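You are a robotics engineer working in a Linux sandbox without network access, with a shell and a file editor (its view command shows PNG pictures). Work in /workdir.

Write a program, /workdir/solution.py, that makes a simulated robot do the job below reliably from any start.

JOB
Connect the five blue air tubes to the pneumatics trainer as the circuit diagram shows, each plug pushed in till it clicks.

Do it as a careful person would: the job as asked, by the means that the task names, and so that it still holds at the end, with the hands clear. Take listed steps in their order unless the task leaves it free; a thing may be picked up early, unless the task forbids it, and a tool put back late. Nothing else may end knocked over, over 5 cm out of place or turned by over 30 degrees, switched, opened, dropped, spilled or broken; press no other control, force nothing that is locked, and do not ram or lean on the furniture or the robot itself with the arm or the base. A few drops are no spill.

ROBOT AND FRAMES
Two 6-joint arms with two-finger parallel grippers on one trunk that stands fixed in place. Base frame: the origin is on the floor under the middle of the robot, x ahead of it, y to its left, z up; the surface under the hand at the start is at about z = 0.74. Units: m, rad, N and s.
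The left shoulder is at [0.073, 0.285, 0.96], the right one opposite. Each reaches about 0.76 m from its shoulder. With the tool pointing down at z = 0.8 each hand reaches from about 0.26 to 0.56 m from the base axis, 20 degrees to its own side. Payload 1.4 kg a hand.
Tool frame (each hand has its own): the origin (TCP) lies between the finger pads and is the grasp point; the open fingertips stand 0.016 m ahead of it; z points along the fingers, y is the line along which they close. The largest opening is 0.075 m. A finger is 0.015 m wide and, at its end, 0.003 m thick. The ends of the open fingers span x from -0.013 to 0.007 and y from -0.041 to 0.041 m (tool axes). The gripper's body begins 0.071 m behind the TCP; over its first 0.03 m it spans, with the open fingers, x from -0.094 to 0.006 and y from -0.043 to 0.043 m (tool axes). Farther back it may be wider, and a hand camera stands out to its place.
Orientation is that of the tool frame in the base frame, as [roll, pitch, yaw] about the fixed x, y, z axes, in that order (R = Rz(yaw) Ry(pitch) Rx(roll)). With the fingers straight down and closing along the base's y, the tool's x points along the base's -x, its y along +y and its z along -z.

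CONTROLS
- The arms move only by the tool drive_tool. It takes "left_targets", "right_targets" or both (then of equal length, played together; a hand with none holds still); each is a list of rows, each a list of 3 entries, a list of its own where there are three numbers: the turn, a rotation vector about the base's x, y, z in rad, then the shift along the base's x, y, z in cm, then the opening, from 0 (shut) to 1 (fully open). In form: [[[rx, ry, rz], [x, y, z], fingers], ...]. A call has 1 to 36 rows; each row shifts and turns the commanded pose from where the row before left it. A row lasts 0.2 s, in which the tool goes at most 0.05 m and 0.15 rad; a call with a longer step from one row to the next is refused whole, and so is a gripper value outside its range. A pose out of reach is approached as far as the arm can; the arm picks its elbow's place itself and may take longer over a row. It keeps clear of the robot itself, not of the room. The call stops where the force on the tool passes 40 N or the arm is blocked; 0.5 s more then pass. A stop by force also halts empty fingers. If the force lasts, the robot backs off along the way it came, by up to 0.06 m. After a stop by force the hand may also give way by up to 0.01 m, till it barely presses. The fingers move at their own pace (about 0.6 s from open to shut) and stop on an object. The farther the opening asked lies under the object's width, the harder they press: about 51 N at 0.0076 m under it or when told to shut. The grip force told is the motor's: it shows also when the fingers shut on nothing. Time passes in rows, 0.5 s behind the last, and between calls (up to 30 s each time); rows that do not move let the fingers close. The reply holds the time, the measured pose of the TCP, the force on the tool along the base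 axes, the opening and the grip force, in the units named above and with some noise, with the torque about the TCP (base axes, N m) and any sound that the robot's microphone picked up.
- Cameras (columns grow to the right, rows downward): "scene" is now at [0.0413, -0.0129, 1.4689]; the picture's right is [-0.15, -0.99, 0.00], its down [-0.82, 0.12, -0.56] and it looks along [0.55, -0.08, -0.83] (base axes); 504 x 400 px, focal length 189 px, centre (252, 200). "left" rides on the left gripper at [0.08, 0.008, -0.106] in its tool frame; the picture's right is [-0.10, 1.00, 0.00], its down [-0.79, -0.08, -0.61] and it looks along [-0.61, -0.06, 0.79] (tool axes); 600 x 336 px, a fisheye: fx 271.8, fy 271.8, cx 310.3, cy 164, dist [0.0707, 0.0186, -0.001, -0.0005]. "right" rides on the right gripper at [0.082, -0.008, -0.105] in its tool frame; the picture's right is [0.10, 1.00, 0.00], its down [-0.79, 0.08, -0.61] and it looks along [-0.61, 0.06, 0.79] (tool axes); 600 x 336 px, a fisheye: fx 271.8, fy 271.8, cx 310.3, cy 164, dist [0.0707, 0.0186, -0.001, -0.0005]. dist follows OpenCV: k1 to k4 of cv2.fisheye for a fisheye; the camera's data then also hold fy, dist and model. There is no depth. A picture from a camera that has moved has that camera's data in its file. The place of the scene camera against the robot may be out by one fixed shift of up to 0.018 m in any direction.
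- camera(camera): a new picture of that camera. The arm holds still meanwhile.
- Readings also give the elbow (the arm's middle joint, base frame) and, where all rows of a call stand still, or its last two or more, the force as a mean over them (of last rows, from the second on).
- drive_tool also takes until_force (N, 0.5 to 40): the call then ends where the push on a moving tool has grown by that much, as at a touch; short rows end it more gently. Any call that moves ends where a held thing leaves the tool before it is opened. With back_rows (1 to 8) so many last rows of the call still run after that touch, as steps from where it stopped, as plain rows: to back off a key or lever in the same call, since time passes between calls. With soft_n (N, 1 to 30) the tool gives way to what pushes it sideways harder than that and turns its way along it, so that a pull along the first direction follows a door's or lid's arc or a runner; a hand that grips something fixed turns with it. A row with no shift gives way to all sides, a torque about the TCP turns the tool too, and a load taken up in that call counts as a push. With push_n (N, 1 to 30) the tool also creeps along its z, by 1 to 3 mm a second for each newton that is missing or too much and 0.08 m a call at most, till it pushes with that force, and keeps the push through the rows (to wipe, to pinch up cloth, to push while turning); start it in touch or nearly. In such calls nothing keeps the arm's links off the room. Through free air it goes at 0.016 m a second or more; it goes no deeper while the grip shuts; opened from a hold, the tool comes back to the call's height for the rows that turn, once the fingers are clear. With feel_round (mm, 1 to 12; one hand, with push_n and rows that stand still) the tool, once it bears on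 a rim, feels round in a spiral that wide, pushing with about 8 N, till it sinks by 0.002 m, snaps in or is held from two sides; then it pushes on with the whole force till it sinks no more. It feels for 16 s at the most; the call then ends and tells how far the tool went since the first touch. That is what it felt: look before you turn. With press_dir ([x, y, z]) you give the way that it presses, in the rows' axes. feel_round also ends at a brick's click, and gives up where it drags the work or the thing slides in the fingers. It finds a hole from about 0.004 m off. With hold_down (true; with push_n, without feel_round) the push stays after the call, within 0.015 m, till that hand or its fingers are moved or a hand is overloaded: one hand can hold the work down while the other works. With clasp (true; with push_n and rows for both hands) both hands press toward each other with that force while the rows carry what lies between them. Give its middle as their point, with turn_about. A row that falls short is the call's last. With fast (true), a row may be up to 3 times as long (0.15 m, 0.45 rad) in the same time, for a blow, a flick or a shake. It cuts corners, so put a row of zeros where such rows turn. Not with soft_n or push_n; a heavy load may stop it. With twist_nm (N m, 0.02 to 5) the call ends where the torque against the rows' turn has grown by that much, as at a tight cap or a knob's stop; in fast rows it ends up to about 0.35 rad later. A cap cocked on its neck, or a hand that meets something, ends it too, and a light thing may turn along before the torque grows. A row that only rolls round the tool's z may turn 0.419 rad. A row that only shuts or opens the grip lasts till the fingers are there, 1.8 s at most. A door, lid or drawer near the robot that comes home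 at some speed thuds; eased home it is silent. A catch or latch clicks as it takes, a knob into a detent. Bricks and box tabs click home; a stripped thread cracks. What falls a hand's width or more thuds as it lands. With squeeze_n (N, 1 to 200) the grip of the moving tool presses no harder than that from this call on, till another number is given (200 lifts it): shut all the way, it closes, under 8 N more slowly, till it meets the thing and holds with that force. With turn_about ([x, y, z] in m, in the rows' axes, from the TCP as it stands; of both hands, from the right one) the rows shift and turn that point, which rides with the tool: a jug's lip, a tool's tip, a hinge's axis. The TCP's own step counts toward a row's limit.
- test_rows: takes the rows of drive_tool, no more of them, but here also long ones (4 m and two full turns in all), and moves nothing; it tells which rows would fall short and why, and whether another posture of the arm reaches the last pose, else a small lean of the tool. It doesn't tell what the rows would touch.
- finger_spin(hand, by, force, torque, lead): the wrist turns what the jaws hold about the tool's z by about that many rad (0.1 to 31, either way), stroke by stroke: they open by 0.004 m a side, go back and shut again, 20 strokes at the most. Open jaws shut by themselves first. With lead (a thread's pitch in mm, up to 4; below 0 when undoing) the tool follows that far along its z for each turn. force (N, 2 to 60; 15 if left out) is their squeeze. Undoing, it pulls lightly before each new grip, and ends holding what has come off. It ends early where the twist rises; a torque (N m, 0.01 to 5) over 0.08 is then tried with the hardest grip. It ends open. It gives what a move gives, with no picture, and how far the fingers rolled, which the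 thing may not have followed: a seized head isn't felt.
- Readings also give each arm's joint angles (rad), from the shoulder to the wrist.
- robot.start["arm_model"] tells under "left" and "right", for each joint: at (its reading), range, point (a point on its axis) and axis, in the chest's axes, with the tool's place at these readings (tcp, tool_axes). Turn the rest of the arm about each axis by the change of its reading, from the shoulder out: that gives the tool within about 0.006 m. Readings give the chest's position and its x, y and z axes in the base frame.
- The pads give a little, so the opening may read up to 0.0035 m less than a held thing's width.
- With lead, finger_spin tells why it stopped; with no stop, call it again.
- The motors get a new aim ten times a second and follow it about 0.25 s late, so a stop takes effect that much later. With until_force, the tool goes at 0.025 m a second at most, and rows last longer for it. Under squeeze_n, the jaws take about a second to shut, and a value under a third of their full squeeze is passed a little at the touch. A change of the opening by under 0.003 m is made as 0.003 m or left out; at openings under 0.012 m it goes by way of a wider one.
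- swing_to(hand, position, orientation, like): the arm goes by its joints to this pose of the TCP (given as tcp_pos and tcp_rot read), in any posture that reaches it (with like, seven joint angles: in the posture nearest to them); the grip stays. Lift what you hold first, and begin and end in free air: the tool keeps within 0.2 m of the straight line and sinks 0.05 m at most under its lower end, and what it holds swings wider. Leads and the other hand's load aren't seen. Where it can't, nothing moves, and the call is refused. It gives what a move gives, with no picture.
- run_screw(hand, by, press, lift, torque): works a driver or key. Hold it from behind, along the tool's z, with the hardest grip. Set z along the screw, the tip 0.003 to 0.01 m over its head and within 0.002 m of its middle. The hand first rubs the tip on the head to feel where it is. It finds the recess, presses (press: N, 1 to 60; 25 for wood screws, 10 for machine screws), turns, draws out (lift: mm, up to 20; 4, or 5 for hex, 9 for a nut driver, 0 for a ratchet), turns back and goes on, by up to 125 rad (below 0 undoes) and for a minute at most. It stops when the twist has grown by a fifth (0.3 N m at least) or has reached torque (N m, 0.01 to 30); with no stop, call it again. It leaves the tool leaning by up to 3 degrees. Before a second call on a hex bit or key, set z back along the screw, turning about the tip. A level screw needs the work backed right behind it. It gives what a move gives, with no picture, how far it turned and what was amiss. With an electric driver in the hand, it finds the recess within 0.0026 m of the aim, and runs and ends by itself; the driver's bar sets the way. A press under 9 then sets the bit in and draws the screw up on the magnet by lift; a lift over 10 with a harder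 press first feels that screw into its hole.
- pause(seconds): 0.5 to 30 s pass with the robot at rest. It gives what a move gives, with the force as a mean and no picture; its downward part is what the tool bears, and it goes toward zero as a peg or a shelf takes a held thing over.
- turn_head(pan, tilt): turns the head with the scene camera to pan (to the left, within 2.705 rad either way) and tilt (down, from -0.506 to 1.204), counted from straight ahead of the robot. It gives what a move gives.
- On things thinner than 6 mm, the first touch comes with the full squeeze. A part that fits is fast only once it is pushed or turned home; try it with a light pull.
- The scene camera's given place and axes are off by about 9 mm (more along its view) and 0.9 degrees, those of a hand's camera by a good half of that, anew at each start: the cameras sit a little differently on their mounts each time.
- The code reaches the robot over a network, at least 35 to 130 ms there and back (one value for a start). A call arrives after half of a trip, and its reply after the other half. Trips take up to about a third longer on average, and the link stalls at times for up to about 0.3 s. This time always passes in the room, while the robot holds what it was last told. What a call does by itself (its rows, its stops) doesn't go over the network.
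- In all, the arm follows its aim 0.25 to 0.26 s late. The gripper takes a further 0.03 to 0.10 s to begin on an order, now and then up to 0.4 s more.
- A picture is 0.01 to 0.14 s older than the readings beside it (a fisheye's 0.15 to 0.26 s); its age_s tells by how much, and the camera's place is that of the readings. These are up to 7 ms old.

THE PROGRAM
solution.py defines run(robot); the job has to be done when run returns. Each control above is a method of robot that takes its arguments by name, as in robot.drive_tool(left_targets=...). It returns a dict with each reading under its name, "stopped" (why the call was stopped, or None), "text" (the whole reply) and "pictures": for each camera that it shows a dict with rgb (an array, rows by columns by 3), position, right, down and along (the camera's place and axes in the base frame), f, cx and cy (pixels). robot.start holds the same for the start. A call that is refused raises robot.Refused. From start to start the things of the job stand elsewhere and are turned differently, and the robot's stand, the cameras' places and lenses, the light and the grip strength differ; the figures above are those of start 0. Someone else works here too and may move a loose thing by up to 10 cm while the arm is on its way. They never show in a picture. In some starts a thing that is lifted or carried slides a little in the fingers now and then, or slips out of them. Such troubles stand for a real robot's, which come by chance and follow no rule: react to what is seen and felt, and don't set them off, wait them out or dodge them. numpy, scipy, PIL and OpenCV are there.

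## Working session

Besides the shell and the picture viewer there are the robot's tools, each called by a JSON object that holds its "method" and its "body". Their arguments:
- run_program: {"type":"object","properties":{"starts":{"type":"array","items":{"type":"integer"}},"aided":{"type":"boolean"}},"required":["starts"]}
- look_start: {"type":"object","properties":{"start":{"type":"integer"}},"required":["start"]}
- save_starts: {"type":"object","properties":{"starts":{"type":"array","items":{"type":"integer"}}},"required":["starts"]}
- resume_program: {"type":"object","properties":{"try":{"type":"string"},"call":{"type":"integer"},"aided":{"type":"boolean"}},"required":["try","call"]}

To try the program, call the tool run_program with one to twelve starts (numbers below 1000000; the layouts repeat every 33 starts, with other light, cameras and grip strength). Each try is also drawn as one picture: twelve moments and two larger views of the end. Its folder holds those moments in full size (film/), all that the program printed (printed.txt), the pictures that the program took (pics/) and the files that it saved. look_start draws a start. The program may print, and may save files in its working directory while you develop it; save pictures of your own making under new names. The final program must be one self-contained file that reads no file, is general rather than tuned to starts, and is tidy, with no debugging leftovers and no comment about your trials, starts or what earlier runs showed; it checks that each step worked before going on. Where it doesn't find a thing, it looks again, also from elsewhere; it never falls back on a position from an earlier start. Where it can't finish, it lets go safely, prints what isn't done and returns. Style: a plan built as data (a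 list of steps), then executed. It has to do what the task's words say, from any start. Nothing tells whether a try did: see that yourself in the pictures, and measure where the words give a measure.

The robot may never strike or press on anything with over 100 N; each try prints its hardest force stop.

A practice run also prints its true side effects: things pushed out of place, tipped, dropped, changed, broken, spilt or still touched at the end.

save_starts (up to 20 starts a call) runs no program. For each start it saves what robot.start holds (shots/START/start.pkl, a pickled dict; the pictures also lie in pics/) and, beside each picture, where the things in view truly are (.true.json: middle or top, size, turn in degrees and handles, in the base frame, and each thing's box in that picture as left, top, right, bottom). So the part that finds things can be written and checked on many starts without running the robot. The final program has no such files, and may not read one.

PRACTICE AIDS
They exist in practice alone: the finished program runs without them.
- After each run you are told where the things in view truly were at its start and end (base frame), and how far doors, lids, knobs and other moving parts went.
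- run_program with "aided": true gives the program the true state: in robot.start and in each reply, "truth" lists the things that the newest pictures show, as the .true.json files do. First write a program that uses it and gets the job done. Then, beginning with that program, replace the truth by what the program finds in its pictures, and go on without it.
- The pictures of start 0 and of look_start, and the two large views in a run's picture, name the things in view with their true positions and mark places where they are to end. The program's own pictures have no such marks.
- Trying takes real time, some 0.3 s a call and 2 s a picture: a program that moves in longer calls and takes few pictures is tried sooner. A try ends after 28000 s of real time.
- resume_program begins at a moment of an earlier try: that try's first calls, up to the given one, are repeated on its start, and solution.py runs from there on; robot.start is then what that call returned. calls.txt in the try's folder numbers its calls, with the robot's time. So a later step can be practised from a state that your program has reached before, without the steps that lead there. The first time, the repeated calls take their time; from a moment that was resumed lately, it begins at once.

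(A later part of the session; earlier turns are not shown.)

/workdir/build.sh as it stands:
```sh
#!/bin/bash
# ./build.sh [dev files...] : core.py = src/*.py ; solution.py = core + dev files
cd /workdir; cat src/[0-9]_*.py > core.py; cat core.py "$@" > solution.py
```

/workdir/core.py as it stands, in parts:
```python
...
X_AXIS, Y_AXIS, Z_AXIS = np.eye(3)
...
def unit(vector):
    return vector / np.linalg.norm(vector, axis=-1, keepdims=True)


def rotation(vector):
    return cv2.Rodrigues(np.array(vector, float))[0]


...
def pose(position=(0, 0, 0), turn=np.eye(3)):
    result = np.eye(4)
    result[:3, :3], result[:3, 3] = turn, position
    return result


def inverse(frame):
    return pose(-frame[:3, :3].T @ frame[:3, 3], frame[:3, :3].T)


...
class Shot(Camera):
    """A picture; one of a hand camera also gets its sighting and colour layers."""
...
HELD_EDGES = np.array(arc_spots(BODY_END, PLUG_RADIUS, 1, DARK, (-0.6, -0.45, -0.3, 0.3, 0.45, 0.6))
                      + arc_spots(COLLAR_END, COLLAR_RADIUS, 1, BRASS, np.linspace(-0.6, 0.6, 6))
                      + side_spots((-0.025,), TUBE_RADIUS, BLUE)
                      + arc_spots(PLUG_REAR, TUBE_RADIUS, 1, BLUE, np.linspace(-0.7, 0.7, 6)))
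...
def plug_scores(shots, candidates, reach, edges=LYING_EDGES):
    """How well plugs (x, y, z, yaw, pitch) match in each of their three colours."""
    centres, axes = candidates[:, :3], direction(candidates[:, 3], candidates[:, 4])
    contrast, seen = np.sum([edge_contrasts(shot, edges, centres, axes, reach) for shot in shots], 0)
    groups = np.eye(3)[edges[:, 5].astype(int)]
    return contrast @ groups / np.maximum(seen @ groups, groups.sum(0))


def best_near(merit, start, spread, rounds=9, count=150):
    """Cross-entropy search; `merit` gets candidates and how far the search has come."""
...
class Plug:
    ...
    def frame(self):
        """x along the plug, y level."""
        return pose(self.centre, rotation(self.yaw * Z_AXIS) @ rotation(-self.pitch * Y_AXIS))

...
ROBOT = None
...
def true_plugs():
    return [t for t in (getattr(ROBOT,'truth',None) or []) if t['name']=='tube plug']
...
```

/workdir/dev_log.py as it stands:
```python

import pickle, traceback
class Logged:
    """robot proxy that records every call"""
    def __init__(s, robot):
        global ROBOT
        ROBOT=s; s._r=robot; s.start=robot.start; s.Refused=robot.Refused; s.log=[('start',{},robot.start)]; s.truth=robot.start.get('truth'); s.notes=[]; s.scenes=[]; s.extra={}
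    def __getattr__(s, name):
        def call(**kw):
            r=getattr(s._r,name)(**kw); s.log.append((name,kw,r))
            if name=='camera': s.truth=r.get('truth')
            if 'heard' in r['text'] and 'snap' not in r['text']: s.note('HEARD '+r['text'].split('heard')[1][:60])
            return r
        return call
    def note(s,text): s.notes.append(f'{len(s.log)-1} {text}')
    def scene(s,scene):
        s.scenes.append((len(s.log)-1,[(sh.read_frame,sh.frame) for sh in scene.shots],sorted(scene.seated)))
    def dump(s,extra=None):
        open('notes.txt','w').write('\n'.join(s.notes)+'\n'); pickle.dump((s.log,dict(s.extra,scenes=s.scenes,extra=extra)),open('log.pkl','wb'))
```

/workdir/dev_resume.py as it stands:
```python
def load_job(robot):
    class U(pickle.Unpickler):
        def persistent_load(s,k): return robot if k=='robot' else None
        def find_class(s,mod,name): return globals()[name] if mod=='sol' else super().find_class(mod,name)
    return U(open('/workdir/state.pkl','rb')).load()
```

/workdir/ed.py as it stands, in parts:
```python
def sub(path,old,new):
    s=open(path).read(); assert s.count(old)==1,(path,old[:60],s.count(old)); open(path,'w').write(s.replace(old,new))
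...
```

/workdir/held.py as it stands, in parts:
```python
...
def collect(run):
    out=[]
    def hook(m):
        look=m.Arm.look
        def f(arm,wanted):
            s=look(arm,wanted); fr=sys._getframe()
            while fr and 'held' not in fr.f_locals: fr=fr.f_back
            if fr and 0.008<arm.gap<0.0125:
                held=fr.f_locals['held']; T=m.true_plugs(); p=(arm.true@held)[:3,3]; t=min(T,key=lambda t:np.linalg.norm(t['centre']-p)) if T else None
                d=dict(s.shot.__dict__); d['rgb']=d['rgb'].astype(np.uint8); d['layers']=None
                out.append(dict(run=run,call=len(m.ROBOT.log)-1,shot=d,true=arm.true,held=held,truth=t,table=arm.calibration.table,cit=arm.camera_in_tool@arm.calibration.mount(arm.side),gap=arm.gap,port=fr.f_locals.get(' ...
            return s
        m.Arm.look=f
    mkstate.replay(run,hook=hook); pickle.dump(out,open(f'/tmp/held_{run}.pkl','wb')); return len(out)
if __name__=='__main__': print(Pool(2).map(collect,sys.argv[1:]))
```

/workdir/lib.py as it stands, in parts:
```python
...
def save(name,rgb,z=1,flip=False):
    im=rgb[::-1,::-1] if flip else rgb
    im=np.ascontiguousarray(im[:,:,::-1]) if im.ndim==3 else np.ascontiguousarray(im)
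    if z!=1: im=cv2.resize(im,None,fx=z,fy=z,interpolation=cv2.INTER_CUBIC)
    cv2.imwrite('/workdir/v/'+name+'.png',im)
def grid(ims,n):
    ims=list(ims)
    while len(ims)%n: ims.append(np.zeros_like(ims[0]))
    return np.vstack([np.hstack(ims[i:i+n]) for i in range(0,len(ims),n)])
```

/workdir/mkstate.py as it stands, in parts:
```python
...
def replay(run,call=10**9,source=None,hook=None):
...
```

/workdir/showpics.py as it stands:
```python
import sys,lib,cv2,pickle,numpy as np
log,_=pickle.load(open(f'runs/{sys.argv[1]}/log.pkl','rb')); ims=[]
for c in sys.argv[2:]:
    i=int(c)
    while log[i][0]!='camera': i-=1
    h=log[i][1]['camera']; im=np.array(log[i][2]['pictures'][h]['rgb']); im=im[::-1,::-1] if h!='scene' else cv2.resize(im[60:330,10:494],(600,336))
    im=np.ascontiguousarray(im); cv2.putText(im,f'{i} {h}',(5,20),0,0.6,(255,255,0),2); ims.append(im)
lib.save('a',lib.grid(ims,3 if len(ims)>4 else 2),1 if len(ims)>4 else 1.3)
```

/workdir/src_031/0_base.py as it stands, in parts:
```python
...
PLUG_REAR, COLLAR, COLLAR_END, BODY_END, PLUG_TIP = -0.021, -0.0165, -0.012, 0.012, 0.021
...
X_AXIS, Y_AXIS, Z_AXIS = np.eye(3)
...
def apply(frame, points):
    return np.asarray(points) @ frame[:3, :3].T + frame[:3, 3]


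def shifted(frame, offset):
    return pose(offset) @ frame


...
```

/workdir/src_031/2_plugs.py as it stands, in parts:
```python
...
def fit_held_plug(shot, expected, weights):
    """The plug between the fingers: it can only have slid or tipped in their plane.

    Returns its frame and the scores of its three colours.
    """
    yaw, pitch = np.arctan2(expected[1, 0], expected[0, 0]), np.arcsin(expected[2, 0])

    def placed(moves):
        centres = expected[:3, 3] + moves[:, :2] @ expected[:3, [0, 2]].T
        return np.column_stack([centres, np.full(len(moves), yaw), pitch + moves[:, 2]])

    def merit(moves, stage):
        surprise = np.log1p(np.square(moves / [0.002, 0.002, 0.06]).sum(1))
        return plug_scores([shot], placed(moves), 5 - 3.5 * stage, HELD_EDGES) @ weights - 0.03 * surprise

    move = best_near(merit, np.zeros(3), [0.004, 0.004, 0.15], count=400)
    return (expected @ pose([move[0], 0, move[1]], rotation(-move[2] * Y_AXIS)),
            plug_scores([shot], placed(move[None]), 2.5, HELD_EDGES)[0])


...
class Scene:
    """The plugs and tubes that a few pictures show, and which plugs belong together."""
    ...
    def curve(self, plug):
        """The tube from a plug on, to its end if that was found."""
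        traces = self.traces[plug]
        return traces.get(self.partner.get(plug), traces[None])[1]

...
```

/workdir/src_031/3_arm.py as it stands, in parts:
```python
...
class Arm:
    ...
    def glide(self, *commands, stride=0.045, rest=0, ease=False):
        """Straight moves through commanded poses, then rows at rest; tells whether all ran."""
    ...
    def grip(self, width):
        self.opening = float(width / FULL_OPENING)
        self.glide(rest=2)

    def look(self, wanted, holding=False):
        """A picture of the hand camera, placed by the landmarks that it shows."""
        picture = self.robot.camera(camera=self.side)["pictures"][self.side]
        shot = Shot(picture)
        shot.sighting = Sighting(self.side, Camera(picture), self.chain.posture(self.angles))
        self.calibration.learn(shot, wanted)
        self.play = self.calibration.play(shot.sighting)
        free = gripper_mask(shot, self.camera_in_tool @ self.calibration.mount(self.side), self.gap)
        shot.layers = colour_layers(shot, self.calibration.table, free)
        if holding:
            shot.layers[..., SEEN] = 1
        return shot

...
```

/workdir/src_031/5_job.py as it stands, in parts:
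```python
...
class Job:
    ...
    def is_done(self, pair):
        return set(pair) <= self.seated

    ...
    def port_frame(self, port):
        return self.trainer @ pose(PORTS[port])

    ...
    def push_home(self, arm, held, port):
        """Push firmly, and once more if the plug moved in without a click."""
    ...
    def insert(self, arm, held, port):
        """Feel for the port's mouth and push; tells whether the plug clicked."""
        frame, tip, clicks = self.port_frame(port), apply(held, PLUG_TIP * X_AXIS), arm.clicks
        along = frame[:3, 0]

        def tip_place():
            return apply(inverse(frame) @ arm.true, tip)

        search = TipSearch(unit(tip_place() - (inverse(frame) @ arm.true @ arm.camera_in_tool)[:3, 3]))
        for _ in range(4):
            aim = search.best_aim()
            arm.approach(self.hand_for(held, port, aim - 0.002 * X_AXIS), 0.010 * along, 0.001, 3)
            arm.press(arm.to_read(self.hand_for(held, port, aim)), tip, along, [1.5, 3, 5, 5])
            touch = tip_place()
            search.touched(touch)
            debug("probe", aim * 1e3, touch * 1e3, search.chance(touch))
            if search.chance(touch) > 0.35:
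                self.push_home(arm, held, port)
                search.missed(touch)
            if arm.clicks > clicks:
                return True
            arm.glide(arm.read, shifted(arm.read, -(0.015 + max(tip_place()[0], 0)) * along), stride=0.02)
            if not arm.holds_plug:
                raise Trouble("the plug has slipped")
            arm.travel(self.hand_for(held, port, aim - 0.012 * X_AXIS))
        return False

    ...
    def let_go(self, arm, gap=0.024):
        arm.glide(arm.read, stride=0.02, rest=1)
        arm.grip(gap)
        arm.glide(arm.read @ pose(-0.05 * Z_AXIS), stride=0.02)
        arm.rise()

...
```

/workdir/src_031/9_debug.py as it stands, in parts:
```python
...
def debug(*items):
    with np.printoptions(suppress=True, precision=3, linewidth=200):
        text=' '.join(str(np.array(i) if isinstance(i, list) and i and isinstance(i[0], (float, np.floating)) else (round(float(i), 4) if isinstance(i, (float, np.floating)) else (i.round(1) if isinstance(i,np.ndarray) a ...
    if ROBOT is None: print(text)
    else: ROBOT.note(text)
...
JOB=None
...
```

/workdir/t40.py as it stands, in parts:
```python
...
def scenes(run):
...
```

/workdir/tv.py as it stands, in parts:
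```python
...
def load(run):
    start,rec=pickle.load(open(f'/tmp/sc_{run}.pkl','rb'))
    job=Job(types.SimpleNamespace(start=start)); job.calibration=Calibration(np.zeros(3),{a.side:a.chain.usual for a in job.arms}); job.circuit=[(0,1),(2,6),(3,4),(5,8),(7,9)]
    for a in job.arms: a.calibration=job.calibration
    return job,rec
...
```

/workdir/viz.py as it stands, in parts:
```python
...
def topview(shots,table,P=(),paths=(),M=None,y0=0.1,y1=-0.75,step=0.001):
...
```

```bash
cd /workdir && cat dev_resume.py dev_x1.py; awk '$1>=150 && $1<=232' runs/032_start116/notes.txt | grep -v -E "approach|lag" | cut -c1-150 | head -40
```

```text
def load_job(robot):
    class U(pickle.Unpickler):
        def persistent_load(s,k): return robot if k=='robot' else None
        def find_class(s,mod,name): return globals()[name] if mod=='sol' else super().find_class(mod,name)
    return U(open('/workdir/state.pkl','rb')).load()

def run(robot):
    global JOB
    robot=Logged(robot); job,loc=load_job(robot); JOB=job; job.tilts={}
    for s in job.calibration.sightings:
        if not hasattr(s,'camera'): s.camera=s.shot; s.slack=Calibration.USUAL_SLACK
    for a in job.arms: a._note(robot.start) if 'left_tcp_pos' in robot.start else None
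    try:
        for step in connecting_steps(job)[:N_STEPS]+leaving_steps(job): execute(step,robot)
        robot.camera(camera='scene')
    except Exception: debug(traceback.format_exc()); print(traceback.format_exc()[-200:])
    finally: print('calls',len(robot.log),job.seated); robot.dump(JOB.calibration.values)
N_STEPS=1; ATTEMPTS=7
150 probe [-0.052 -0.014  0.025] [29.8 -1.1 17.3] 0.0
155 probe [-0.021  0.004  0.003] [29.8 -2.6 18. ] 0.0
160 probe [ 0.049  0.005 -0.021] [30.2 -0.8 16.9] 0.0
165 probe [ 0.078  0.005 -0.013] [30.1 -2.7 19.3] 0.0
172 held 0.0106 [ 14.1   0.4 -10.7   1.2  -5.3  -8. ] [ 13.9   0.4 -10.5   1.2  -5.6  -8. ] [0.988 0.842 0.986]
176 held 0.0106 [15.  -1.  -9.4  0.7  0.9 -2. ] [14.3 -1.  -9.8  0.7 -0.3 -2. ] [0.671 0.938 0.971]
179 probe [-0.044 -0.017  0.016] [29.8 -1.2 17.8] 0.0
184 probe [-0.02   0.004  0.003] [30.  -1.9 16.5] 0.0
191 probe [ 0.021 -0.017 -0.013] [30.  -3.  18.3] 0.0
196 probe [ 0.13   0.004 -0.028] [29.8 -2.2 18.1] 0.0
203 held 0.0106 [ 13.9   0.2 -10.2   1.5  -5.8  -8. ] [ 14.    0.2 -10.    1.5  -5.4  -8. ] [1.    0.875 0.986]
207 held 0.0106 [ 15.3  -1.5 -10.1   0.4   0.7  -3. ] [ 14.9  -1.5 -10.3   0.4  -0.2  -3. ] [0.807 0.935 0.98 ]
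210 probe [-0.053 -0.014  0.026] [29.7 -2.2 17.9] 0.0
217 probe [ 0.009 -0.044 -0.026] [29.8 -2.1 16.3] 0.0
222 probe [ 0.054  0.004 -0.024] [29.9 -2.5 17.9] 0.0
227 probe [ 0.262  0.004 -0.061] [29.9 -1.  16.2] 0.0
230 TROUBLE the plug does not go into valve 4
```

```bash
cd /workdir && export OMP_NUM_THREADS=1 OPENBLAS_NUM_THREADS=1 && awk '$1>=45 && $1<150 || $1>230 && $1<300' runs/032_start116/notes.txt | grep -v -E "approach|lag|options|partner|certainty" | cut -c1-150 | head -50; python3 showpics.py 032_start116 133 143 147 172
```

```text
45 GRASP [0, 1] left 0 [-0.094  0.02   0.006] 0.5142 0.45 -0.01 0.03 0.06 None
47 RARE 3 [ 7.1 -0.1 -0.1 -2.3 -6.8 -2.9]
47 refit [ 0.35  -0.597  0.098] 0.5559 [0.606 0.388 0.561] [ 0.3 -0.6 -2.  -1.2 -0.7 -2. ]
50 at grasp [-0.1 -1.6  1.7 -4.4  0.8 -1.9]
51 closed 0.0106 [-0.7 -0.2  1.8 -2.9  1.7 -1. ]
58 held 0.0106 [  0.1  -0.1  -1.5   1.   -8.5 -10. ] [  0.9  -0.1  -0.9   1.  -11.4 -10. ] [1.    0.764 0.997]
63 RARE 5 [ -4.6  -0.6  -0.6 -11.   -1.5  -0.6]
63 held 0.0106 [ 4.3  1.  -1.   0.4  0.5  1. ] [ 4.3  1.  -2.5  0.4  1.1  1. ] [0.509 0.919 0.975]
70 probe [-0.003 -0.02  -0.039] [ 6.7 -0.8  5.2] 0.0678
75 probe [ 3.9 -0.1 -1.2] [7.7 0.9 1.5] 0.3786
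76 pulse 22 [ 3.9  1.4 -0.3] False
77 stopped left stopped in row 9 (left hand): the arm was blocked; the commanded pose is now the measured one
77 pulse 26 [ 6.7  1.2 -1.3] True
89 GRASP [0, 1] left 1 [-0.051 -0.116  0.004] -0.3234 0.45 -0.01 0.03 0.0 None
91 refit [-0.8  0.3  2.1] 0.6312 [0.615 0.714 0.939] [-1.  -0.5 -2.2  0.   0.2  0. ]
94 at grasp [ 1.  -0.1  1.6 -5.3 -9.1 -1.4]
95 closed 0.0103 [  1.2  -0.3   1.7  -6.  -10.9  -3.5]
103 held 0.0103 [-1.4 -1.1 -0.   1.8 -8.2 -8. ] [-0.9 -1.1  0.4  1.8 -9.4 -8. ] [1.    0.953 0.994]
108 held 0.0103 [-0.1 -1.1 -1.6 -1.   0.9  2. ] [ 0.8 -1.1 -3.2 -1.1 -1.9  2. ] [0.151 0.924 0.997]
113 probe [-0.01  -0.016 -0.028] [ 3.  -0.2  2.8] 0.3594
114 pulse 22 [ 8.1 -0.3 -1.5] True
126 GRASP [3, 4] left 3 [-0.085 -0.139  0.009] -1.05 0.45 -0.01 0.03 0.2855 None
128 refit [-0.6 -0.3  1.2] 0.6517 [0.629 0.671 0.932] [ -1.7   0.3  -1.    2.3 -14.4 -15. ]
131 at grasp [  1.7  -0.    0.9 -16.1  -8.9  -6.6]
132 closed 0.0106 [  1.5   0.1   1.  -16.3  -8.5   0.2]
141 held 0.0106 [-2.3 -0.4 -0.1  2.  -9.  -9. ] [ 14.2  -0.4 -10.7   2.   -5.7  -9. ] [0.999 0.874 0.969]
145 held 0.0106 [ 15.2  -1.2 -10.2   0.4   0.7  -2. ] [ 14.1  -1.2 -10.    0.4  -1.   -2. ] [0.83  0.919 0.969]
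242 GRASP [3, 4] left 3 [-0.074 -0.135  0.01 ] -0.8463 0.45 -0.01 0.03 0.1056 None
244 refit [-0.456 -0.414  0.978] 0.7045 [0.65  0.71  0.967] [ -1.6  -0.   -0.3   2.8 -20.  -19. ]
247 at grasp [  1.5  -0.7   1.   -8.3 -10.6  -6.1]
248 closed 0.0106 [ 1.3 -0.7  0.9 -9.6 -9.2 -6.4]
257 held 0.0106 [-3.   0.4 -0.4  0.8 -9.2 -7. ] [-1.6  0.4  0.1  0.8 -9.3 -7. ] [1.    0.936 0.991]
262 held 0.0106 [-2.  -0.8 -0.9 -0.4  0.5  2. ] [-1.  -0.8 -2.2 -0.4 -0.6  2. ] [0.838 0.946 0.983]
267 probe [-0.015 -0.016 -0.017] [3.1 0.3 0.6] 0.8588
268 pulse 22 [ 7.2 -0.1  0.3] True
280 GRASP [3, 4] left 4 [-0.243 -0.251  0.01 ] -1.7624 0.45 -0.01 0.03 0.0 None
282 refit [ 0.354 -0.673  0.46 ] 0.5521 [0.675 0.687 0.996] [-1.9  0.2  2.3  0.1 -0.5  0. ]
285 at grasp [-0.5  1.3  1.  -8.   0.8  1.4]
286 closed 0.0103 [-1.2  1.7  1.  -6.7  5.8  0.6]
298 held 0.0103 [-3.4 -0.9  0.5  2.5 -8.7 -7. ] [-0.8 -0.9  0.   2.5 -8.4 -7. ] [1.    0.849 0.951]
```

View /workdir/v/a.png

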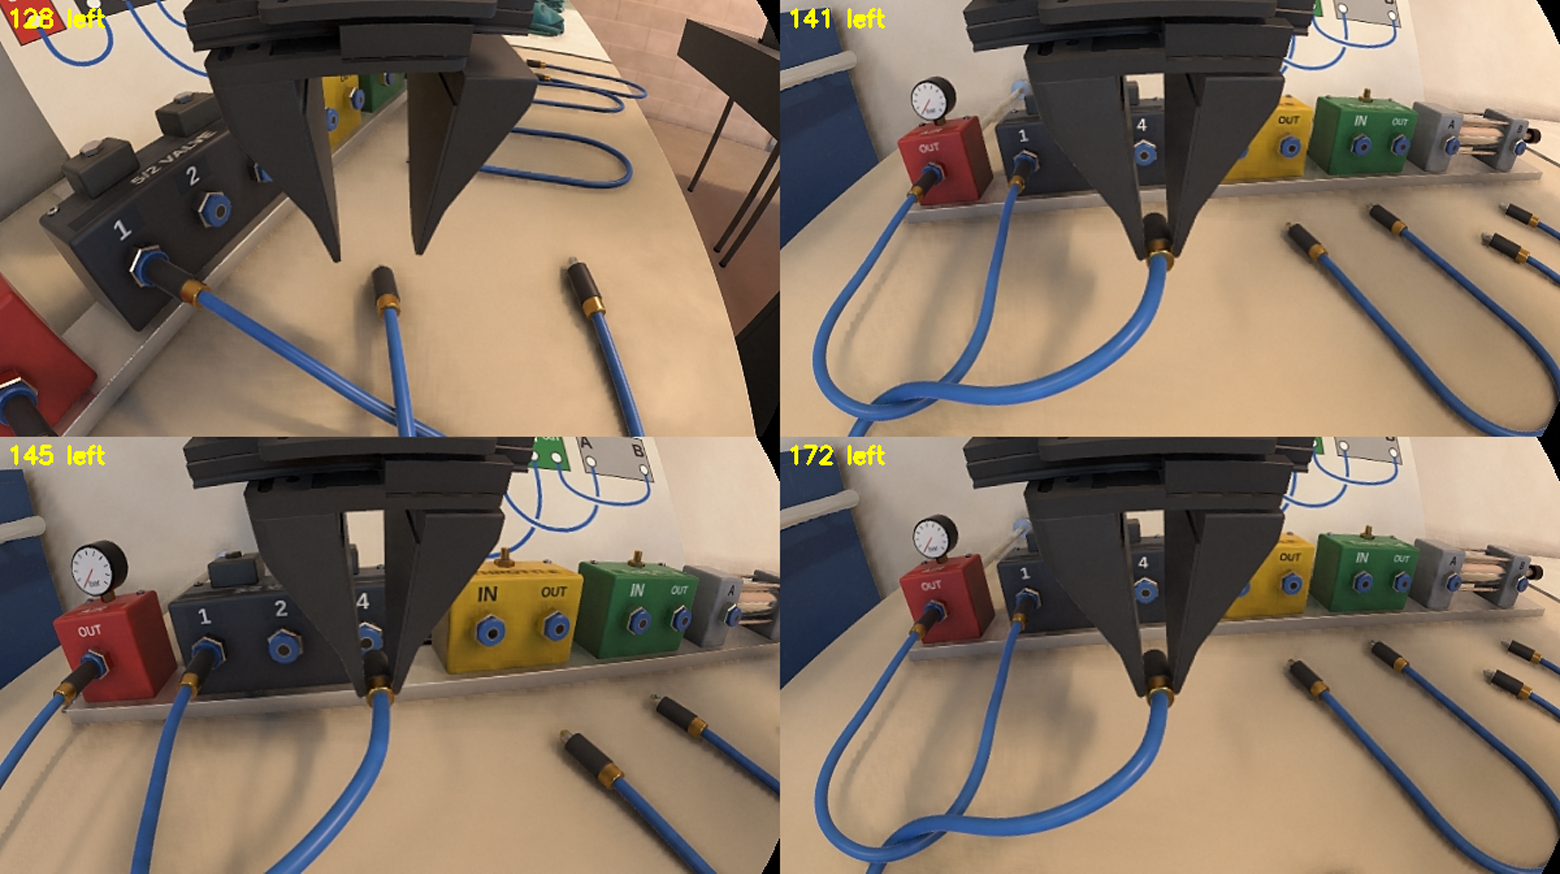

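```bash
cd /workdir && export OMP_NUM_THREADS=1 OPENBLAS_NUM_THREADS=1 && cat > t43.py <<'E'
"""collect all held-plug fits of aided runs"""
import sys,pickle,numpy as np,core
from core import *
import types,re
out=[]
import mkstate
for run in sys.argv[2:]:
    def hook(m):
        f=m.fit_held_plug
        def g(shot,expected,weights):
            r=f(shot,expected,weights); arm=sys._getframe(1).f_locals['arm']
            s=core.Shot.__new__(core.Shot); s.__dict__.update({k:v for k,v in shot.__dict__.items() if k not in('sighting','rgb')}); s.layers=s.layers.astype(np.float16)
            T=m.true_plugs(); t=min(T,key=lambda t:np.linalg.norm(t['centre']-expected[:3,3])) if T else None
            out.append((run,len(m.ROBOT.log)-1,s,expected,weights,arm.true,t,r[0])); return r
        m.fit_held_plug=g
    mkstate.replay(run,int(sys.argv[1]),hook=hook)
    pickle.dump(out,open(f'/tmp/held_{run}.pkl','wb')); out=[]
E
(python3 t43.py 9999 032_start127 032_start115 032_start122 >/dev/null 2>&1 &); python3 t43.py 9999 032_start116 032_start126 031_start111 > /dev/null; python3 - <<'E'
import pickle,numpy as np
from core import *
R=pickle.load(open('/tmp/held_032_start116.pkl','rb'))
for run,c,s,ex,w,true,t,fr in R:
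    if c!=141: continue
    s.layers=s.layers.astype(np.float32)
    print(c,(inverse(true)@ex)[:3,3]*1e3,(inverse(true)@fr)[:3,3]*1e3)
    yaw,pitch=np.arctan2(ex[1,0],ex[0,0]),np.arcsin(ex[2,0])
    los=unit((inverse(ex)@fr)[:3,3])[[0,2]]; perp=np.array([-los[1],los[0]])
    for d in np.arange(-6,25,3)*1e-3:
        g=np.array([[*(d*los+e*perp),p] for e in np.arange(-3,3.1,0.2)*1e-3 for p in np.arange(-0.15,0.15,0.02)])
        cand=np.column_stack([ex[:3,3]+g[:,:2]@ex[:3,[0,2]].T,np.full(len(g),yaw),pitch+g[:,2]])
        print(round(d*1e3),[ (round(float((plug_scores([s],cand,r,HELD_EDGES)@w).max()),3)) for r in (5,3,1.5)])
E
```

```text
141 [-3.1678395   0.         14.94163276] [-15.62818085   0.          30.05106208]
-6 [0.848, 0.765, 0.584]
-3 [0.889, 0.8, 0.616]
0 [0.92, 0.83, 0.648]
3 [0.945, 0.864, 0.672]
6 [0.958, 0.901, 0.708]
9 [0.972, 0.939, 0.734]
12 [0.983, 0.961, 0.762]
15 [0.989, 0.976, 0.78]
18 [0.994, 0.983, 0.803]
21 [0.997, 0.984, 0.805]
24 [0.998, 0.984, 0.814]
```

```bash
cd /workdir && export OMP_NUM_THREADS=1 OPENBLAS_NUM_THREADS=1 && sleep 20; ls /tmp/held_*; cat > t44.py <<'E'
import pickle,numpy as np,glob
from core import *
R=[r for f in sorted(glob.glob('/tmp/held_*.pkl')) for r in pickle.load(open(f,'rb'))]
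def fit(shot,expected,weights,sur):
    yaw, pitch = np.arctan2(expected[1, 0], expected[0, 0]), np.arcsin(expected[2, 0])
    sight=unit(expected[:3,3]-shot.frame[:3,3])@expected[:3,[0,2]]
    def placed(moves):
        centres = expected[:3, 3] + moves[:, :2] @ expected[:3, [0, 2]].T
        return np.column_stack([centres, np.full(len(moves), yaw), pitch + moves[:, 2]])
    def merit(moves, stage):
        return plug_scores([shot], placed(moves), 5 - 3.5 * stage, HELD_EDGES) @ weights - 0.03 * sur(moves,sight)
    move = best_near(merit, np.zeros(3), [0.004, 0.004, 0.15], count=400)
    return expected @ pose([move[0], 0, move[1]], rotation(-move[2] * Y_AXIS)),move[:2]@sight
base=lambda m,s:np.log1p(np.square(m/[0.002,0.002,0.06]).sum(1))
V={'none':None,'now':base,'sight4':lambda m,s:base(m,s)+(m[:,:2]@s/0.004)**2,'sight2':lambda m,s:base(m,s)+(m[:,:2]@s/0.002)**2,
 'z3':lambda m,s:base(m,s)+(m[:,1]/0.003)**2,'z3s6':lambda m,s:base(m,s)+(m[:,1]/0.003)**2+(m[:,:2]@s/0.006)**2}
R=[r for r in R if r[4][0]>0 and r[6] is not None and not (r[0].endswith('116') and 142<r[1]<230)]
print(len(R))
for name,sur in V.items():
    E=[];M=[]
    for run,c,s,ex,w,true,t,fr in R:
        s.layers=s.layers.astype(np.float32)
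        f,m=fit(s,ex,w,sur) if sur else (ex,0)
        e=(f[:3,3]-t['centre'])*1e3; pe=np.degrees(np.arcsin(f[2,0]))-(t['tilt']-90)
        E.append([e[0],e[2],e[2]+21*np.radians(pe),pe]); M.append(m*1e3)
    E=np.array(E); print(name,'mean',E.mean(0).round(1),'sd',E.std(0).round(2),'max',abs(E-E.mean(0)).max(0).round(1),'moves',np.percentile(M,[0,10,50,90,100]).round(1))
E
python3 t44.py
```

```text
/tmp/held_019_start0.pkl
/tmp/held_019_start9.pkl
/tmp/held_031_start111.pkl
/tmp/held_032_start115.pkl
/tmp/held_032_start116.pkl
/tmp/held_032_start122.pkl
/tmp/held_032_start126.pkl
/tmp/held_032_start127.pklTraceback (most recent call last):
  File "/workdir/t44.py", line 17, in <module>
    R=[r for r in R if r[4][0]>0 and r[6] is not None and not (r[0].endswith('116') and 142<r[1]<230)]
                       ~^^^
KeyError: 4
```

```bash
cd /workdir && export OMP_NUM_THREADS=1 OPENBLAS_NUM_THREADS=1 && sed -i "s#/tmp/held_\*.pkl#/tmp/held_03*.pkl#" t44.py && python3 t44.py
```

```text
65
none mean [-1.9 -0.2 -0.7 -1.4] sd [0.92 0.71 0.69 1.01] max [2.3 2.  1.7 2.8] moves [0. 0. 0. 0. 0.]
now mean [-1.  -0.1 -0.6 -1.4] sd [2.12 1.47 1.26 0.81] max [15.2 10.6  8.8  4.7] moves [-0.7 -0.3  0.2  0.9 19.5]
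sight4 mean [-1.3  0.1 -0.4 -1.5] sd [0.88 0.63 0.61 0.55] max [2.5 1.9 1.6 1.7] moves [-0.5 -0.2  0.2  0.7  2.3]
sight2 mean [-1.4  0.2 -0.4 -1.5] sd [0.86 0.63 0.61 0.53] max [2.4 1.9 1.6 1.7] moves [-0.3 -0.2  0.1  0.4  1.1]
z3 mean [-1.2  0.  -0.5 -1.4] sd [0.94 0.65 0.61 0.57] max [2.6 1.8 1.5 1.6] moves [-0.5 -0.2  0.3  1.   3.9]
z3s6 mean [-1.2  0.  -0.5 -1.4] sd [0.91 0.63 0.61 0.56] max [2.5 1.8 1.5 1.7] moves [-0.5 -0.2  0.3  0.9  3.2]
```

```bash
cd /workdir && export OMP_NUM_THREADS=1 OPENBLAS_NUM_THREADS=1 && python3 - <<'E'
from ed import *
p='src/2_plugs.py'
sub(p,'''    yaw, pitch = np.arctan2(expected[1, 0], expected[0, 0]), np.arcsin(expected[2, 0])
''','''    yaw, pitch = np.arctan2(expected[1, 0], expected[0, 0]), np.arcsin(expected[2, 0])
    sight = unit(expected[:3, 3] - shot.frame[:3, 3]) @ expected[:3, [0, 2]]
''')
sub(p,"        surprise = np.log1p(np.square(moves / [0.002, 0.002, 0.06]).sum(1))\n","        surprise = np.log1p(np.square(moves / [0.002, 0.002, 0.06]).sum(1)) + (moves[:, :2] @ sight / 0.004) ** 2\n")
sub(p,'''    Returns its frame and the scores of its three colours.
''','''    A picture hardly shows moves along its line of sight, so these are kept small.
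    Returns the plug's frame and the scores of its three colours.
''')
p='src/5_job.py'
sub(p,'''            if arm.clicks > clicks:
                return True
            arm.glide(arm.read, shifted(arm.read, -(0.015 + max(tip_place()[0], 0)) * along), stride=0.02)
''','''            if arm.clicks == clicks:
                arm.glide(arm.read, shifted(arm.read, -(0.015 + max(tip_place()[0], 0)) * along), stride=0.02)
            if arm.clicks == clicks and tip_place()[0] > 0.005:
                debug("STUCK", tip_place() * 1e3)
                arm.regrip()
                self.push_home(arm, held, port)
            if arm.clicks > clicks:
                return True
''')
sub(p,'''        """Feel for the port's mouth and push; tells whether the plug clicked."""''','''        """Feel for the port's mouth and push; tells whether the plug clicked.

        A plug that sticks halfway is gripped anew, which frees it of side loads, and pushed again.
        """''')
p='src/3_arm.py'
sub(p,'''    def look(self, wanted''','''    def regrip(self):
        self.glide(self.read, stride=0.02)
        self.grip(0.018)
        self.grip(0.0)

    def look(self, wanted''')
E
./build.sh dev_log.py dev_run.py
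cat > t45.py <<'E'
"""t45.py CORE RUN:call,call ... top views from logged scenes"""
import lib,viz
from t40 import *
ims=[]
for spec in sys.argv[2:]:
    run,calls=spec.split(':'); calls=list(map(int,calls.split(',')))
    for call,job,shots,T in scenes(run):
        if call not in calls: continue
        sc=Scene(shots,job.calibration,job.seated,[p for p in job.circuit if job.is_done(p)])
        im=viz.topview(shots,sc.table,sc.plugs,[sc.curve(p) for p in sc.plugs]); cv2.putText(im,f'{run} {call}',(5,370),0,0.6,(255,255,0),2); ims.append(im)
lib.save('a',lib.grid(ims,2),1)
E
for r in "032_start115 200 282" "032_start127 190 262" "032_start126 400 582"; do ./nt.sh $r 135 | grep -E "GRASP|TROUBLE" | sed -E 's/ +/ /g'; echo; done
```

```text
216 GRASP [2, 6] left 6 [-0.071 -0.33 0.006] -0.0685 0.45 -0.01 0.03 1.5807 None
255 GRASP [6, 2] left 2 [-0.07 -0.224 0.006] 0.5679 0.3 -0.006 0.019 2.3201 None
267 TROUBLE the fingers did not close on the plug
279 GRASP [6, 2] left None [-0.149 -0.275 0.005] -2.6044 0.0 -0.0 0.024 1.8073 (2, array([-0.04, -0.01, 0. , 0. , 0. , 0.56]))

203 GRASP [2, 6] left 6 [-0.065 -0.335 0.006] -0.4254 0.6 -0.01 0.03 1.7166 None
238 GRASP [6, 2] left 2 [-0.068 -0.224 0.007] 0.5422 0.3 -0.006 0.019 2.4192 None
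249 TROUBLE the fingers have lost their hold
260 GRASP [6, 2] left None [-0.158 -0.277 0.005] -2.7389 0.0 -0.0 0.03 1.9513 (2, array([-0.04, -0.02, 0. , -0. , -0. , 0.59]))

453 GRASP [7, 9] left None [-0.221 -0.24 0.005] 0.239 0.0 -0.0 0.03 8.6205 (2, array([ 0.04, -0.12, 0. , 0. , 0. , 0. ]))
481 GRASP [7, 9] right 9 [-0.089 -0.329 0.006] 0.2567 0.45 -0.01 0.019 4.8461 None
502 TROUBLE the tube is caught
514 GRASP [7, 9] right 9 [-0.09 -0.33 0.007] 0.3703 0.45 -0.01 0.019 2.7529 None
530 TROUBLE the tube is caught
542 GRASP [7, 9] right 7 [-0.117 -0.276 0.007] 0.2766 0.6 -0.014 0.019 5.1216 None
580 GRASP [7, 9] left None [-0.149 -0.474 0.005] -0.0774 0.35 -0.0 0.03 2.2129 (2, array([-0.05, 0.03, 0. , -0. , 0. , -1.32]))
```

```bash
cd /workdir && export OMP_NUM_THREADS=1 OPENBLAS_NUM_THREADS=1 && python3 t45.py core 032_start115:216,255,279 032_start126:453,481,542
```

```text
(no output)
```

View /workdir/v/a.png

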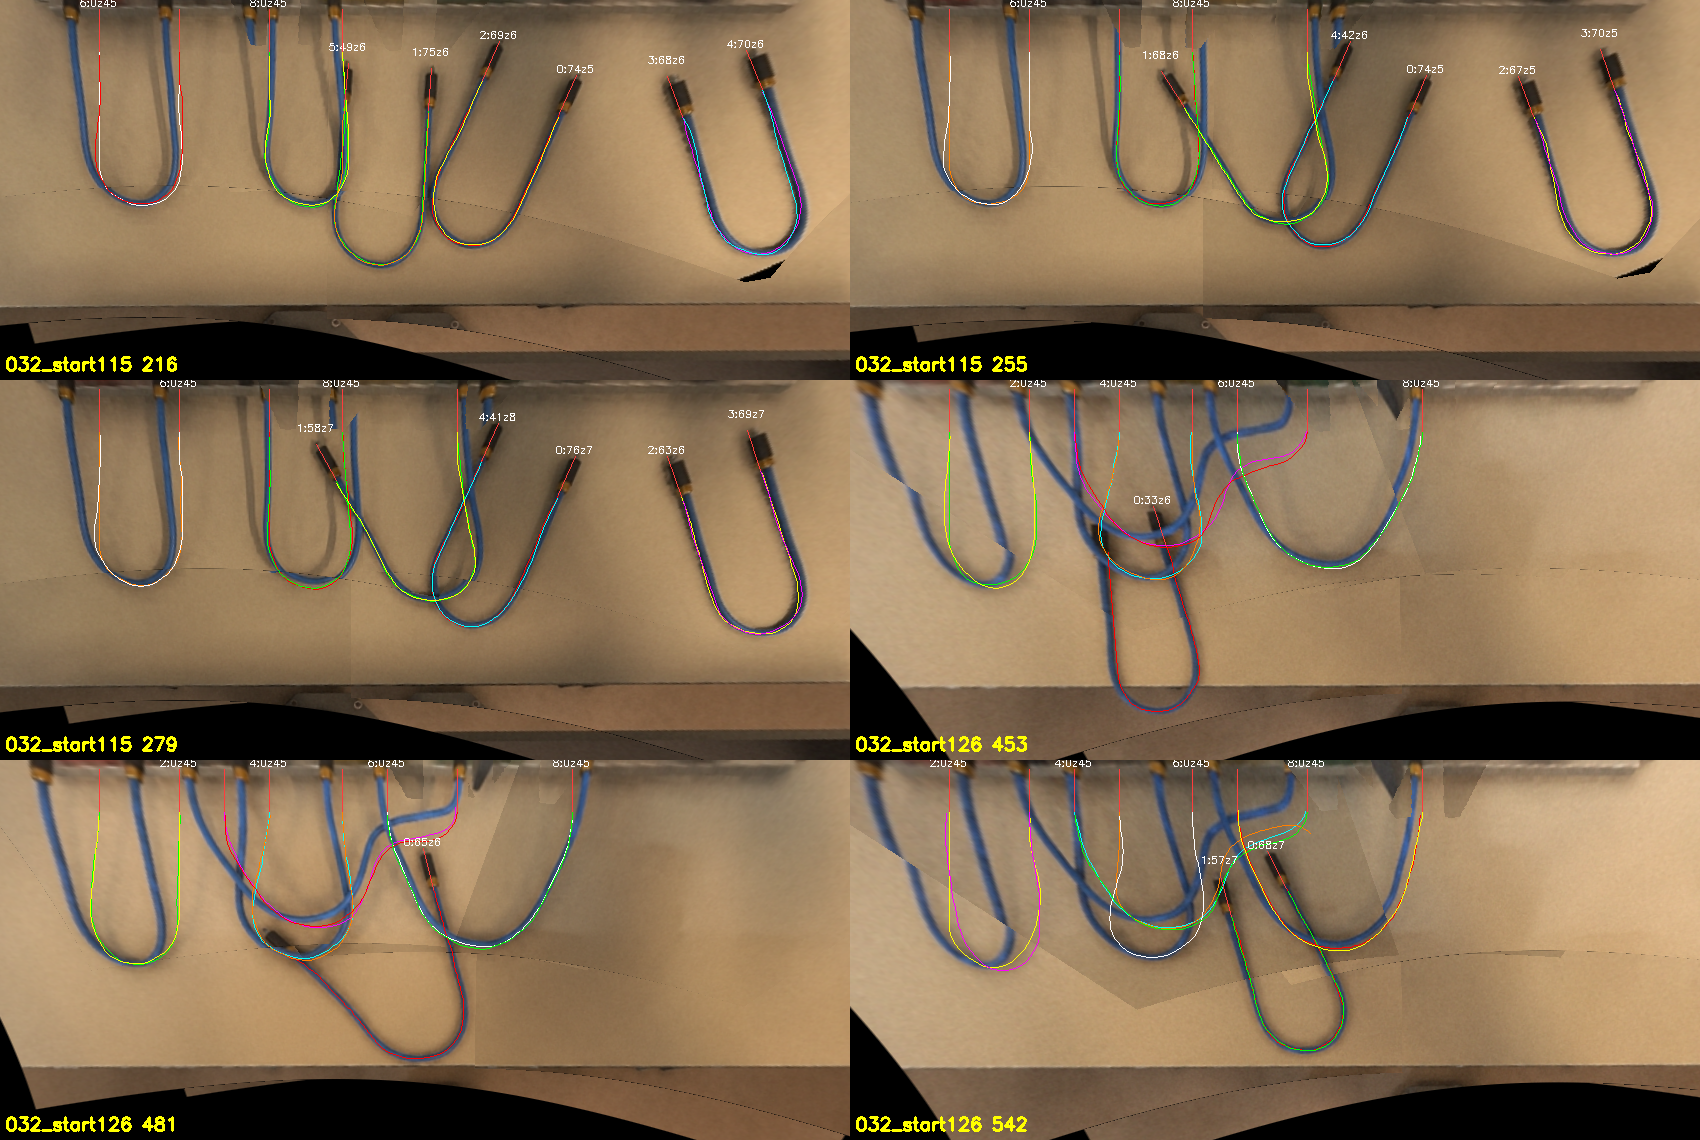

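```bash
cd /workdir && python3 - <<'E'
import re,glob,numpy as np
Y=-np.array([0,0.080,0.125,0.170,0.2427,0.2877,0.3577,0.4027,0.4732,0.5972])
pairs=[(0,1),(3,4),(2,6),(5,8),(7,9)]
rows=[]
for f in sorted(glob.glob('runs/029_*/notes.txt')+glob.glob('runs/03[012]_*/notes.txt')):
    L=open(f).read().split('\n'); seated=set(); G=[i for i,l in enumerate(L) if ' GRASP ' in l]+[len(L)]
    for a,b in zip(G,G[1:]):
        m=re.match(r'(\d+) GRASP \[(\d), (\d)\] (\w+) (\w+) \[([^\]]*)\] (\S+) (\S+) (\S+) (\S+) (\S+)',L[a]); x,y,z=map(float,m[6].split())
        if m[5]=='None': continue
        tr=[l.split('TROUBLE ')[1][:28] for l in L[a:b] if 'TROUBLE' in l]; ok=any(re.search('pulse.*True',l) for l in L[a:b])
        ins=[]
        for p,q in pairs:
            if {p,q}<=seated:
                w=(Y[p]-Y[q])/2; u=(y-(Y[p]+Y[q])/2)/w; d=0.2 if w<0.05 else 0.17
                if abs(u)<1 and -x<d*(1-abs(u)**3)**(1/3 if w>0.05 else 1/8): ins.append((p,q))
        rows.append((f[5:-10],m[1],m[5],x,y,float(m[11]),ins,ok,tr))
        if ok: seated.add(int(m[5]))
print(len(rows),sum(r[7] for r in rows))
for r in rows:
    if r[6] or r[8]: print(*r)
E
```

```text
341 330
029_start36 312 2 -0.125 -0.198 0.2 [(3, 4)] True []
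029_start37 256 2 -0.132 -0.197 0.0 [(3, 4)] True []
029_start38 316 5 -0.159 -0.279 0.0 [(2, 6)] True []
029_start38 361 7 -0.121 -0.41 0.4648 [(5, 8)] True []
029_start39 335 2 -0.095 -0.227 0.1881 [(3, 4)] True []
029_start41 259 2 -0.099 -0.218 0.4449 [(3, 4)] True []
030_start51 273 2 -0.135 -0.196 0.0 [(3, 4)] True []
030_start51 312 5 -0.06 -0.296 0.4721 [(2, 6)] True []
030_start52 257 2 -0.133 -0.201 0.15 [(3, 4)] True []
030_start52 428 7 -0.047 -0.404 0.7548 [(5, 8)] True []
030_start55 266 2 -0.08 -0.215 0.75 [(3, 4)] True []
030_start57 239 2 -0.11 -0.218 1.3747 [(3, 4)] True []
030_start57 378 5 -0.126 -0.314 1.5287 [(2, 6)] True []
030_start58 407 8 -0.125 -0.328 2.7346 [] False ['the tube is caught']
030_start58 620 6 -0.115 -0.34 1.5911 [(5, 8)] True []
030_start59 352 5 -0.159 -0.306 0.0 [(2, 6)] True []
030_start62 304 5 -0.197 -0.318 0.0915 [] False ['the fingers did not close on']
030_start63 185 6 -0.106 -0.189 0.8237 [(3, 4)] True []
030_start63 228 2 -0.148 -0.181 0.58 [(3, 4)] True []
031_start106 84 0 -0.016 -0.007 0.0 [] False ['the fingers did not close on']
031_start106 163 3 -0.114 -0.049 0.3614 [(0, 1)] True []
031_start108 237 2 -0.081 -0.215 0.7225 [(3, 4)] True []
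031_start111 45 0 -0.02 0.009 0.0283 [] False ['the left hand does not get w']
031_start111 87 0 -0.014 -0.001 0.003 [] False ['the tube is caught']
031_start111 289 2 -0.135 -0.193 0.12 [(3, 4)] True []
031_start112 311 5 -0.148 -0.308 0.15 [(2, 6)] True []
031_start113 224 2 -0.151 -0.196 0.0 [(3, 4)] True []
031_start113 405 7 -0.14 -0.444 0.16 [(5, 8)] True []
031_start114 413 5 -0.14 -0.329 0.15 [(2, 6)] True []
031_start114 486 7 -0.134 -0.407 0.12 [(5, 8)] True []
031_start132 254 2 -0.087 -0.215 0.6765 [(3, 4)] True []
031_start132 298 5 -0.024 -0.322 0.2023 [(2, 6)] True []
032_start115 255 2 -0.07 -0.224 2.3201 [(3, 4)] False ['the fingers did not close on']
032_start115 300 2 -0.139 -0.194 0.0 [(3, 4)] True []
032_start116 126 3 -0.085 -0.139 0.2855 [] False ['the plug does not go into va']
032_start120 311 5 -0.047 -0.275 1.3054 [(2, 6)] True []
032_start122 261 2 -0.08 -0.22 0.2 [(3, 4)] True []
032_start126 348 5 -0.118 -0.325 0.15 [(2, 6)] True []
032_start126 481 9 -0.089 -0.329 4.8461 [(2, 6), (5, 8)] False ['the tube is caught']
032_start126 514 9 -0.09 -0.33 2.7529 [(2, 6), (5, 8)] False ['the tube is caught']
032_start126 542 7 -0.117 -0.276 5.1216 [(2, 6)] True []
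032_start127 238 2 -0.068 -0.224 2.4192 [(3, 4)] False ['the fingers have lost their ']
032_start127 282 2 -0.127 -0.202 0.0 [(3, 4)] True []
032_start130 240 2 -0.113 -0.213 0.4342 [(3, 4)] True []
032_start130 344 5 -0.154 -0.307 0.28 [(2, 6)] True []
032_start130 385 7 -0.09 -0.381 0.8558 [(5, 8)] True []
```

```bash
cd /workdir && export OMP_NUM_THREADS=1 OPENBLAS_NUM_THREADS=1 && python3 mkstate.py 031_start111 69 && cat > dev_x2.py <<'E'

def run(robot):
    global JOB
    robot=Logged(robot); job,loc=load_job(robot); JOB=job; job.tilts={}
    arm=job.arms[0]; held,port=loc['held'],loc['port']; frame=job.port_frame(port); along=frame[:3,0]; tip=apply(held, PLUG_TIP * X_AXIS)
    tp=lambda: apply(inverse(frame) @ arm.true, tip)
    arm.glide(arm.read, shifted(arm.read, -(0.015 + max(tp()[0], 0)) * along), stride=0.02)
    print('back',tp()*1e3,arm.clicks); arm.regrip(); print('regrip',tp()*1e3,arm.gap)
    job.push_home(arm,held,port); print('pushed',tp()*1e3,arm.clicks,robot.notes)
    job.let_go(arm)
E
./build.sh dev_log.py dev_resume.py dev_x2.py
```

```text
calls 70
376373 set()
```

{"method": "resume_program", "body": {"try": "031_start111", "call": 69}}

```text
start 111: the program ran to its end; ended at 104 s after 9 calls; force stops 1, the hardest at 40 N; side effects: none; picture: runs/033_start111/film.png
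truly, at the start (base frame, m): blue air tube middle [0.405, 0.331, 0.744]; tube plug middle [0.518, 0.314, 0.746], turned -120.0 degrees; tube plug middle [0.476, 0.242, 0.746], turned -120.0 degrees; blue air tube middle [0.397, 0.036, 0.744]; tube plug middle [0.499, 0.09, 0.746], turned -83.0 degrees; tube plug middle [0.506, 0.005, 0.746], turned -83.0 degrees; blue air tube middle [0.408, -0.007, 0.745]; tube plug middle [0.513, 0.035, 0.746], turned -90.0 degrees; tube plug middle [0.514, -0.036, 0.746], turned -82.0 degrees; blue air tube middle [0.333, -0.188, 0.744]; tube plug middle [0.414, -0.108, 0.746], turned -67.0 degrees; tube plug middle [0.447, -0.185, 0.746], turned -67.0 degrees; blue air tube middle [0.362, -0.361, 0.744]; tube plug middle [0.455, -0.295, 0.746], turned -76.0 degrees; tube plug middle [0.475, -0.376, 0.746], turned -76.0 degrees; teal t-shirt middle [0.448, -0.791, 0.77], its own corners (two of the hem, then the upper outer ends) [[0.37, -0.77, 0.742], [0.437, -0.819, 0.744], [0.436, -0.876, 0.741], [0.393, -0.701, 0.741]], the middle of its top edge [0.546, -0.815, 0.749], 17% lying open
truly, at the end (base frame, m): blue air tube middle [0.41, 0.27, 0.754]; tube plug middle [0.527, 0.305, 0.784], turned -90.0 degrees; tube plug middle [0.497, 0.193, 0.746], turned -107.0 degrees; blue air tube middle [0.397, 0.036, 0.744]; tube plug middle [0.499, 0.09, 0.746], turned -83.0 degrees; tube plug middle [0.506, 0.005, 0.746], turned -83.0 degrees; blue air tube middle [0.408, -0.007, 0.745]; tube plug middle [0.513, 0.035, 0.746], turned -90.0 degrees; tube plug middle [0.514, -0.036, 0.746], turned -82.0 degrees; blue air tube middle [0.333, -0.188, 0.744]; tube plug middle [0.414, -0.108, 0.746], turned -67.0 degrees; tube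 plug middle [0.447, -0.185, 0.746], turned -67.0 degrees; blue air tube middle [0.362, -0.361, 0.744]; tube plug middle [0.455, -0.295, 0.746], turned -76.0 degrees; tube plug middle [0.475, -0.376, 0.746], turned -76.0 degrees
back [7.36638727 0.19542141 4.91086438] 0
regrip [13.63792768 -0.21313731  8.6523012 ] 0.0
pushed [20.15502252  0.2948099  15.09473736] 0 ['5 pulse 22 [20.8 -1.3 12.2] False', '6 stopped left stopped in row 7 (left hand): the force on the tool passed its limit at 40 N (the readings are from after the stop); the commanded pose is now the measured one', '6 pulse 26 [6.6 0.1 6.6] False']
```

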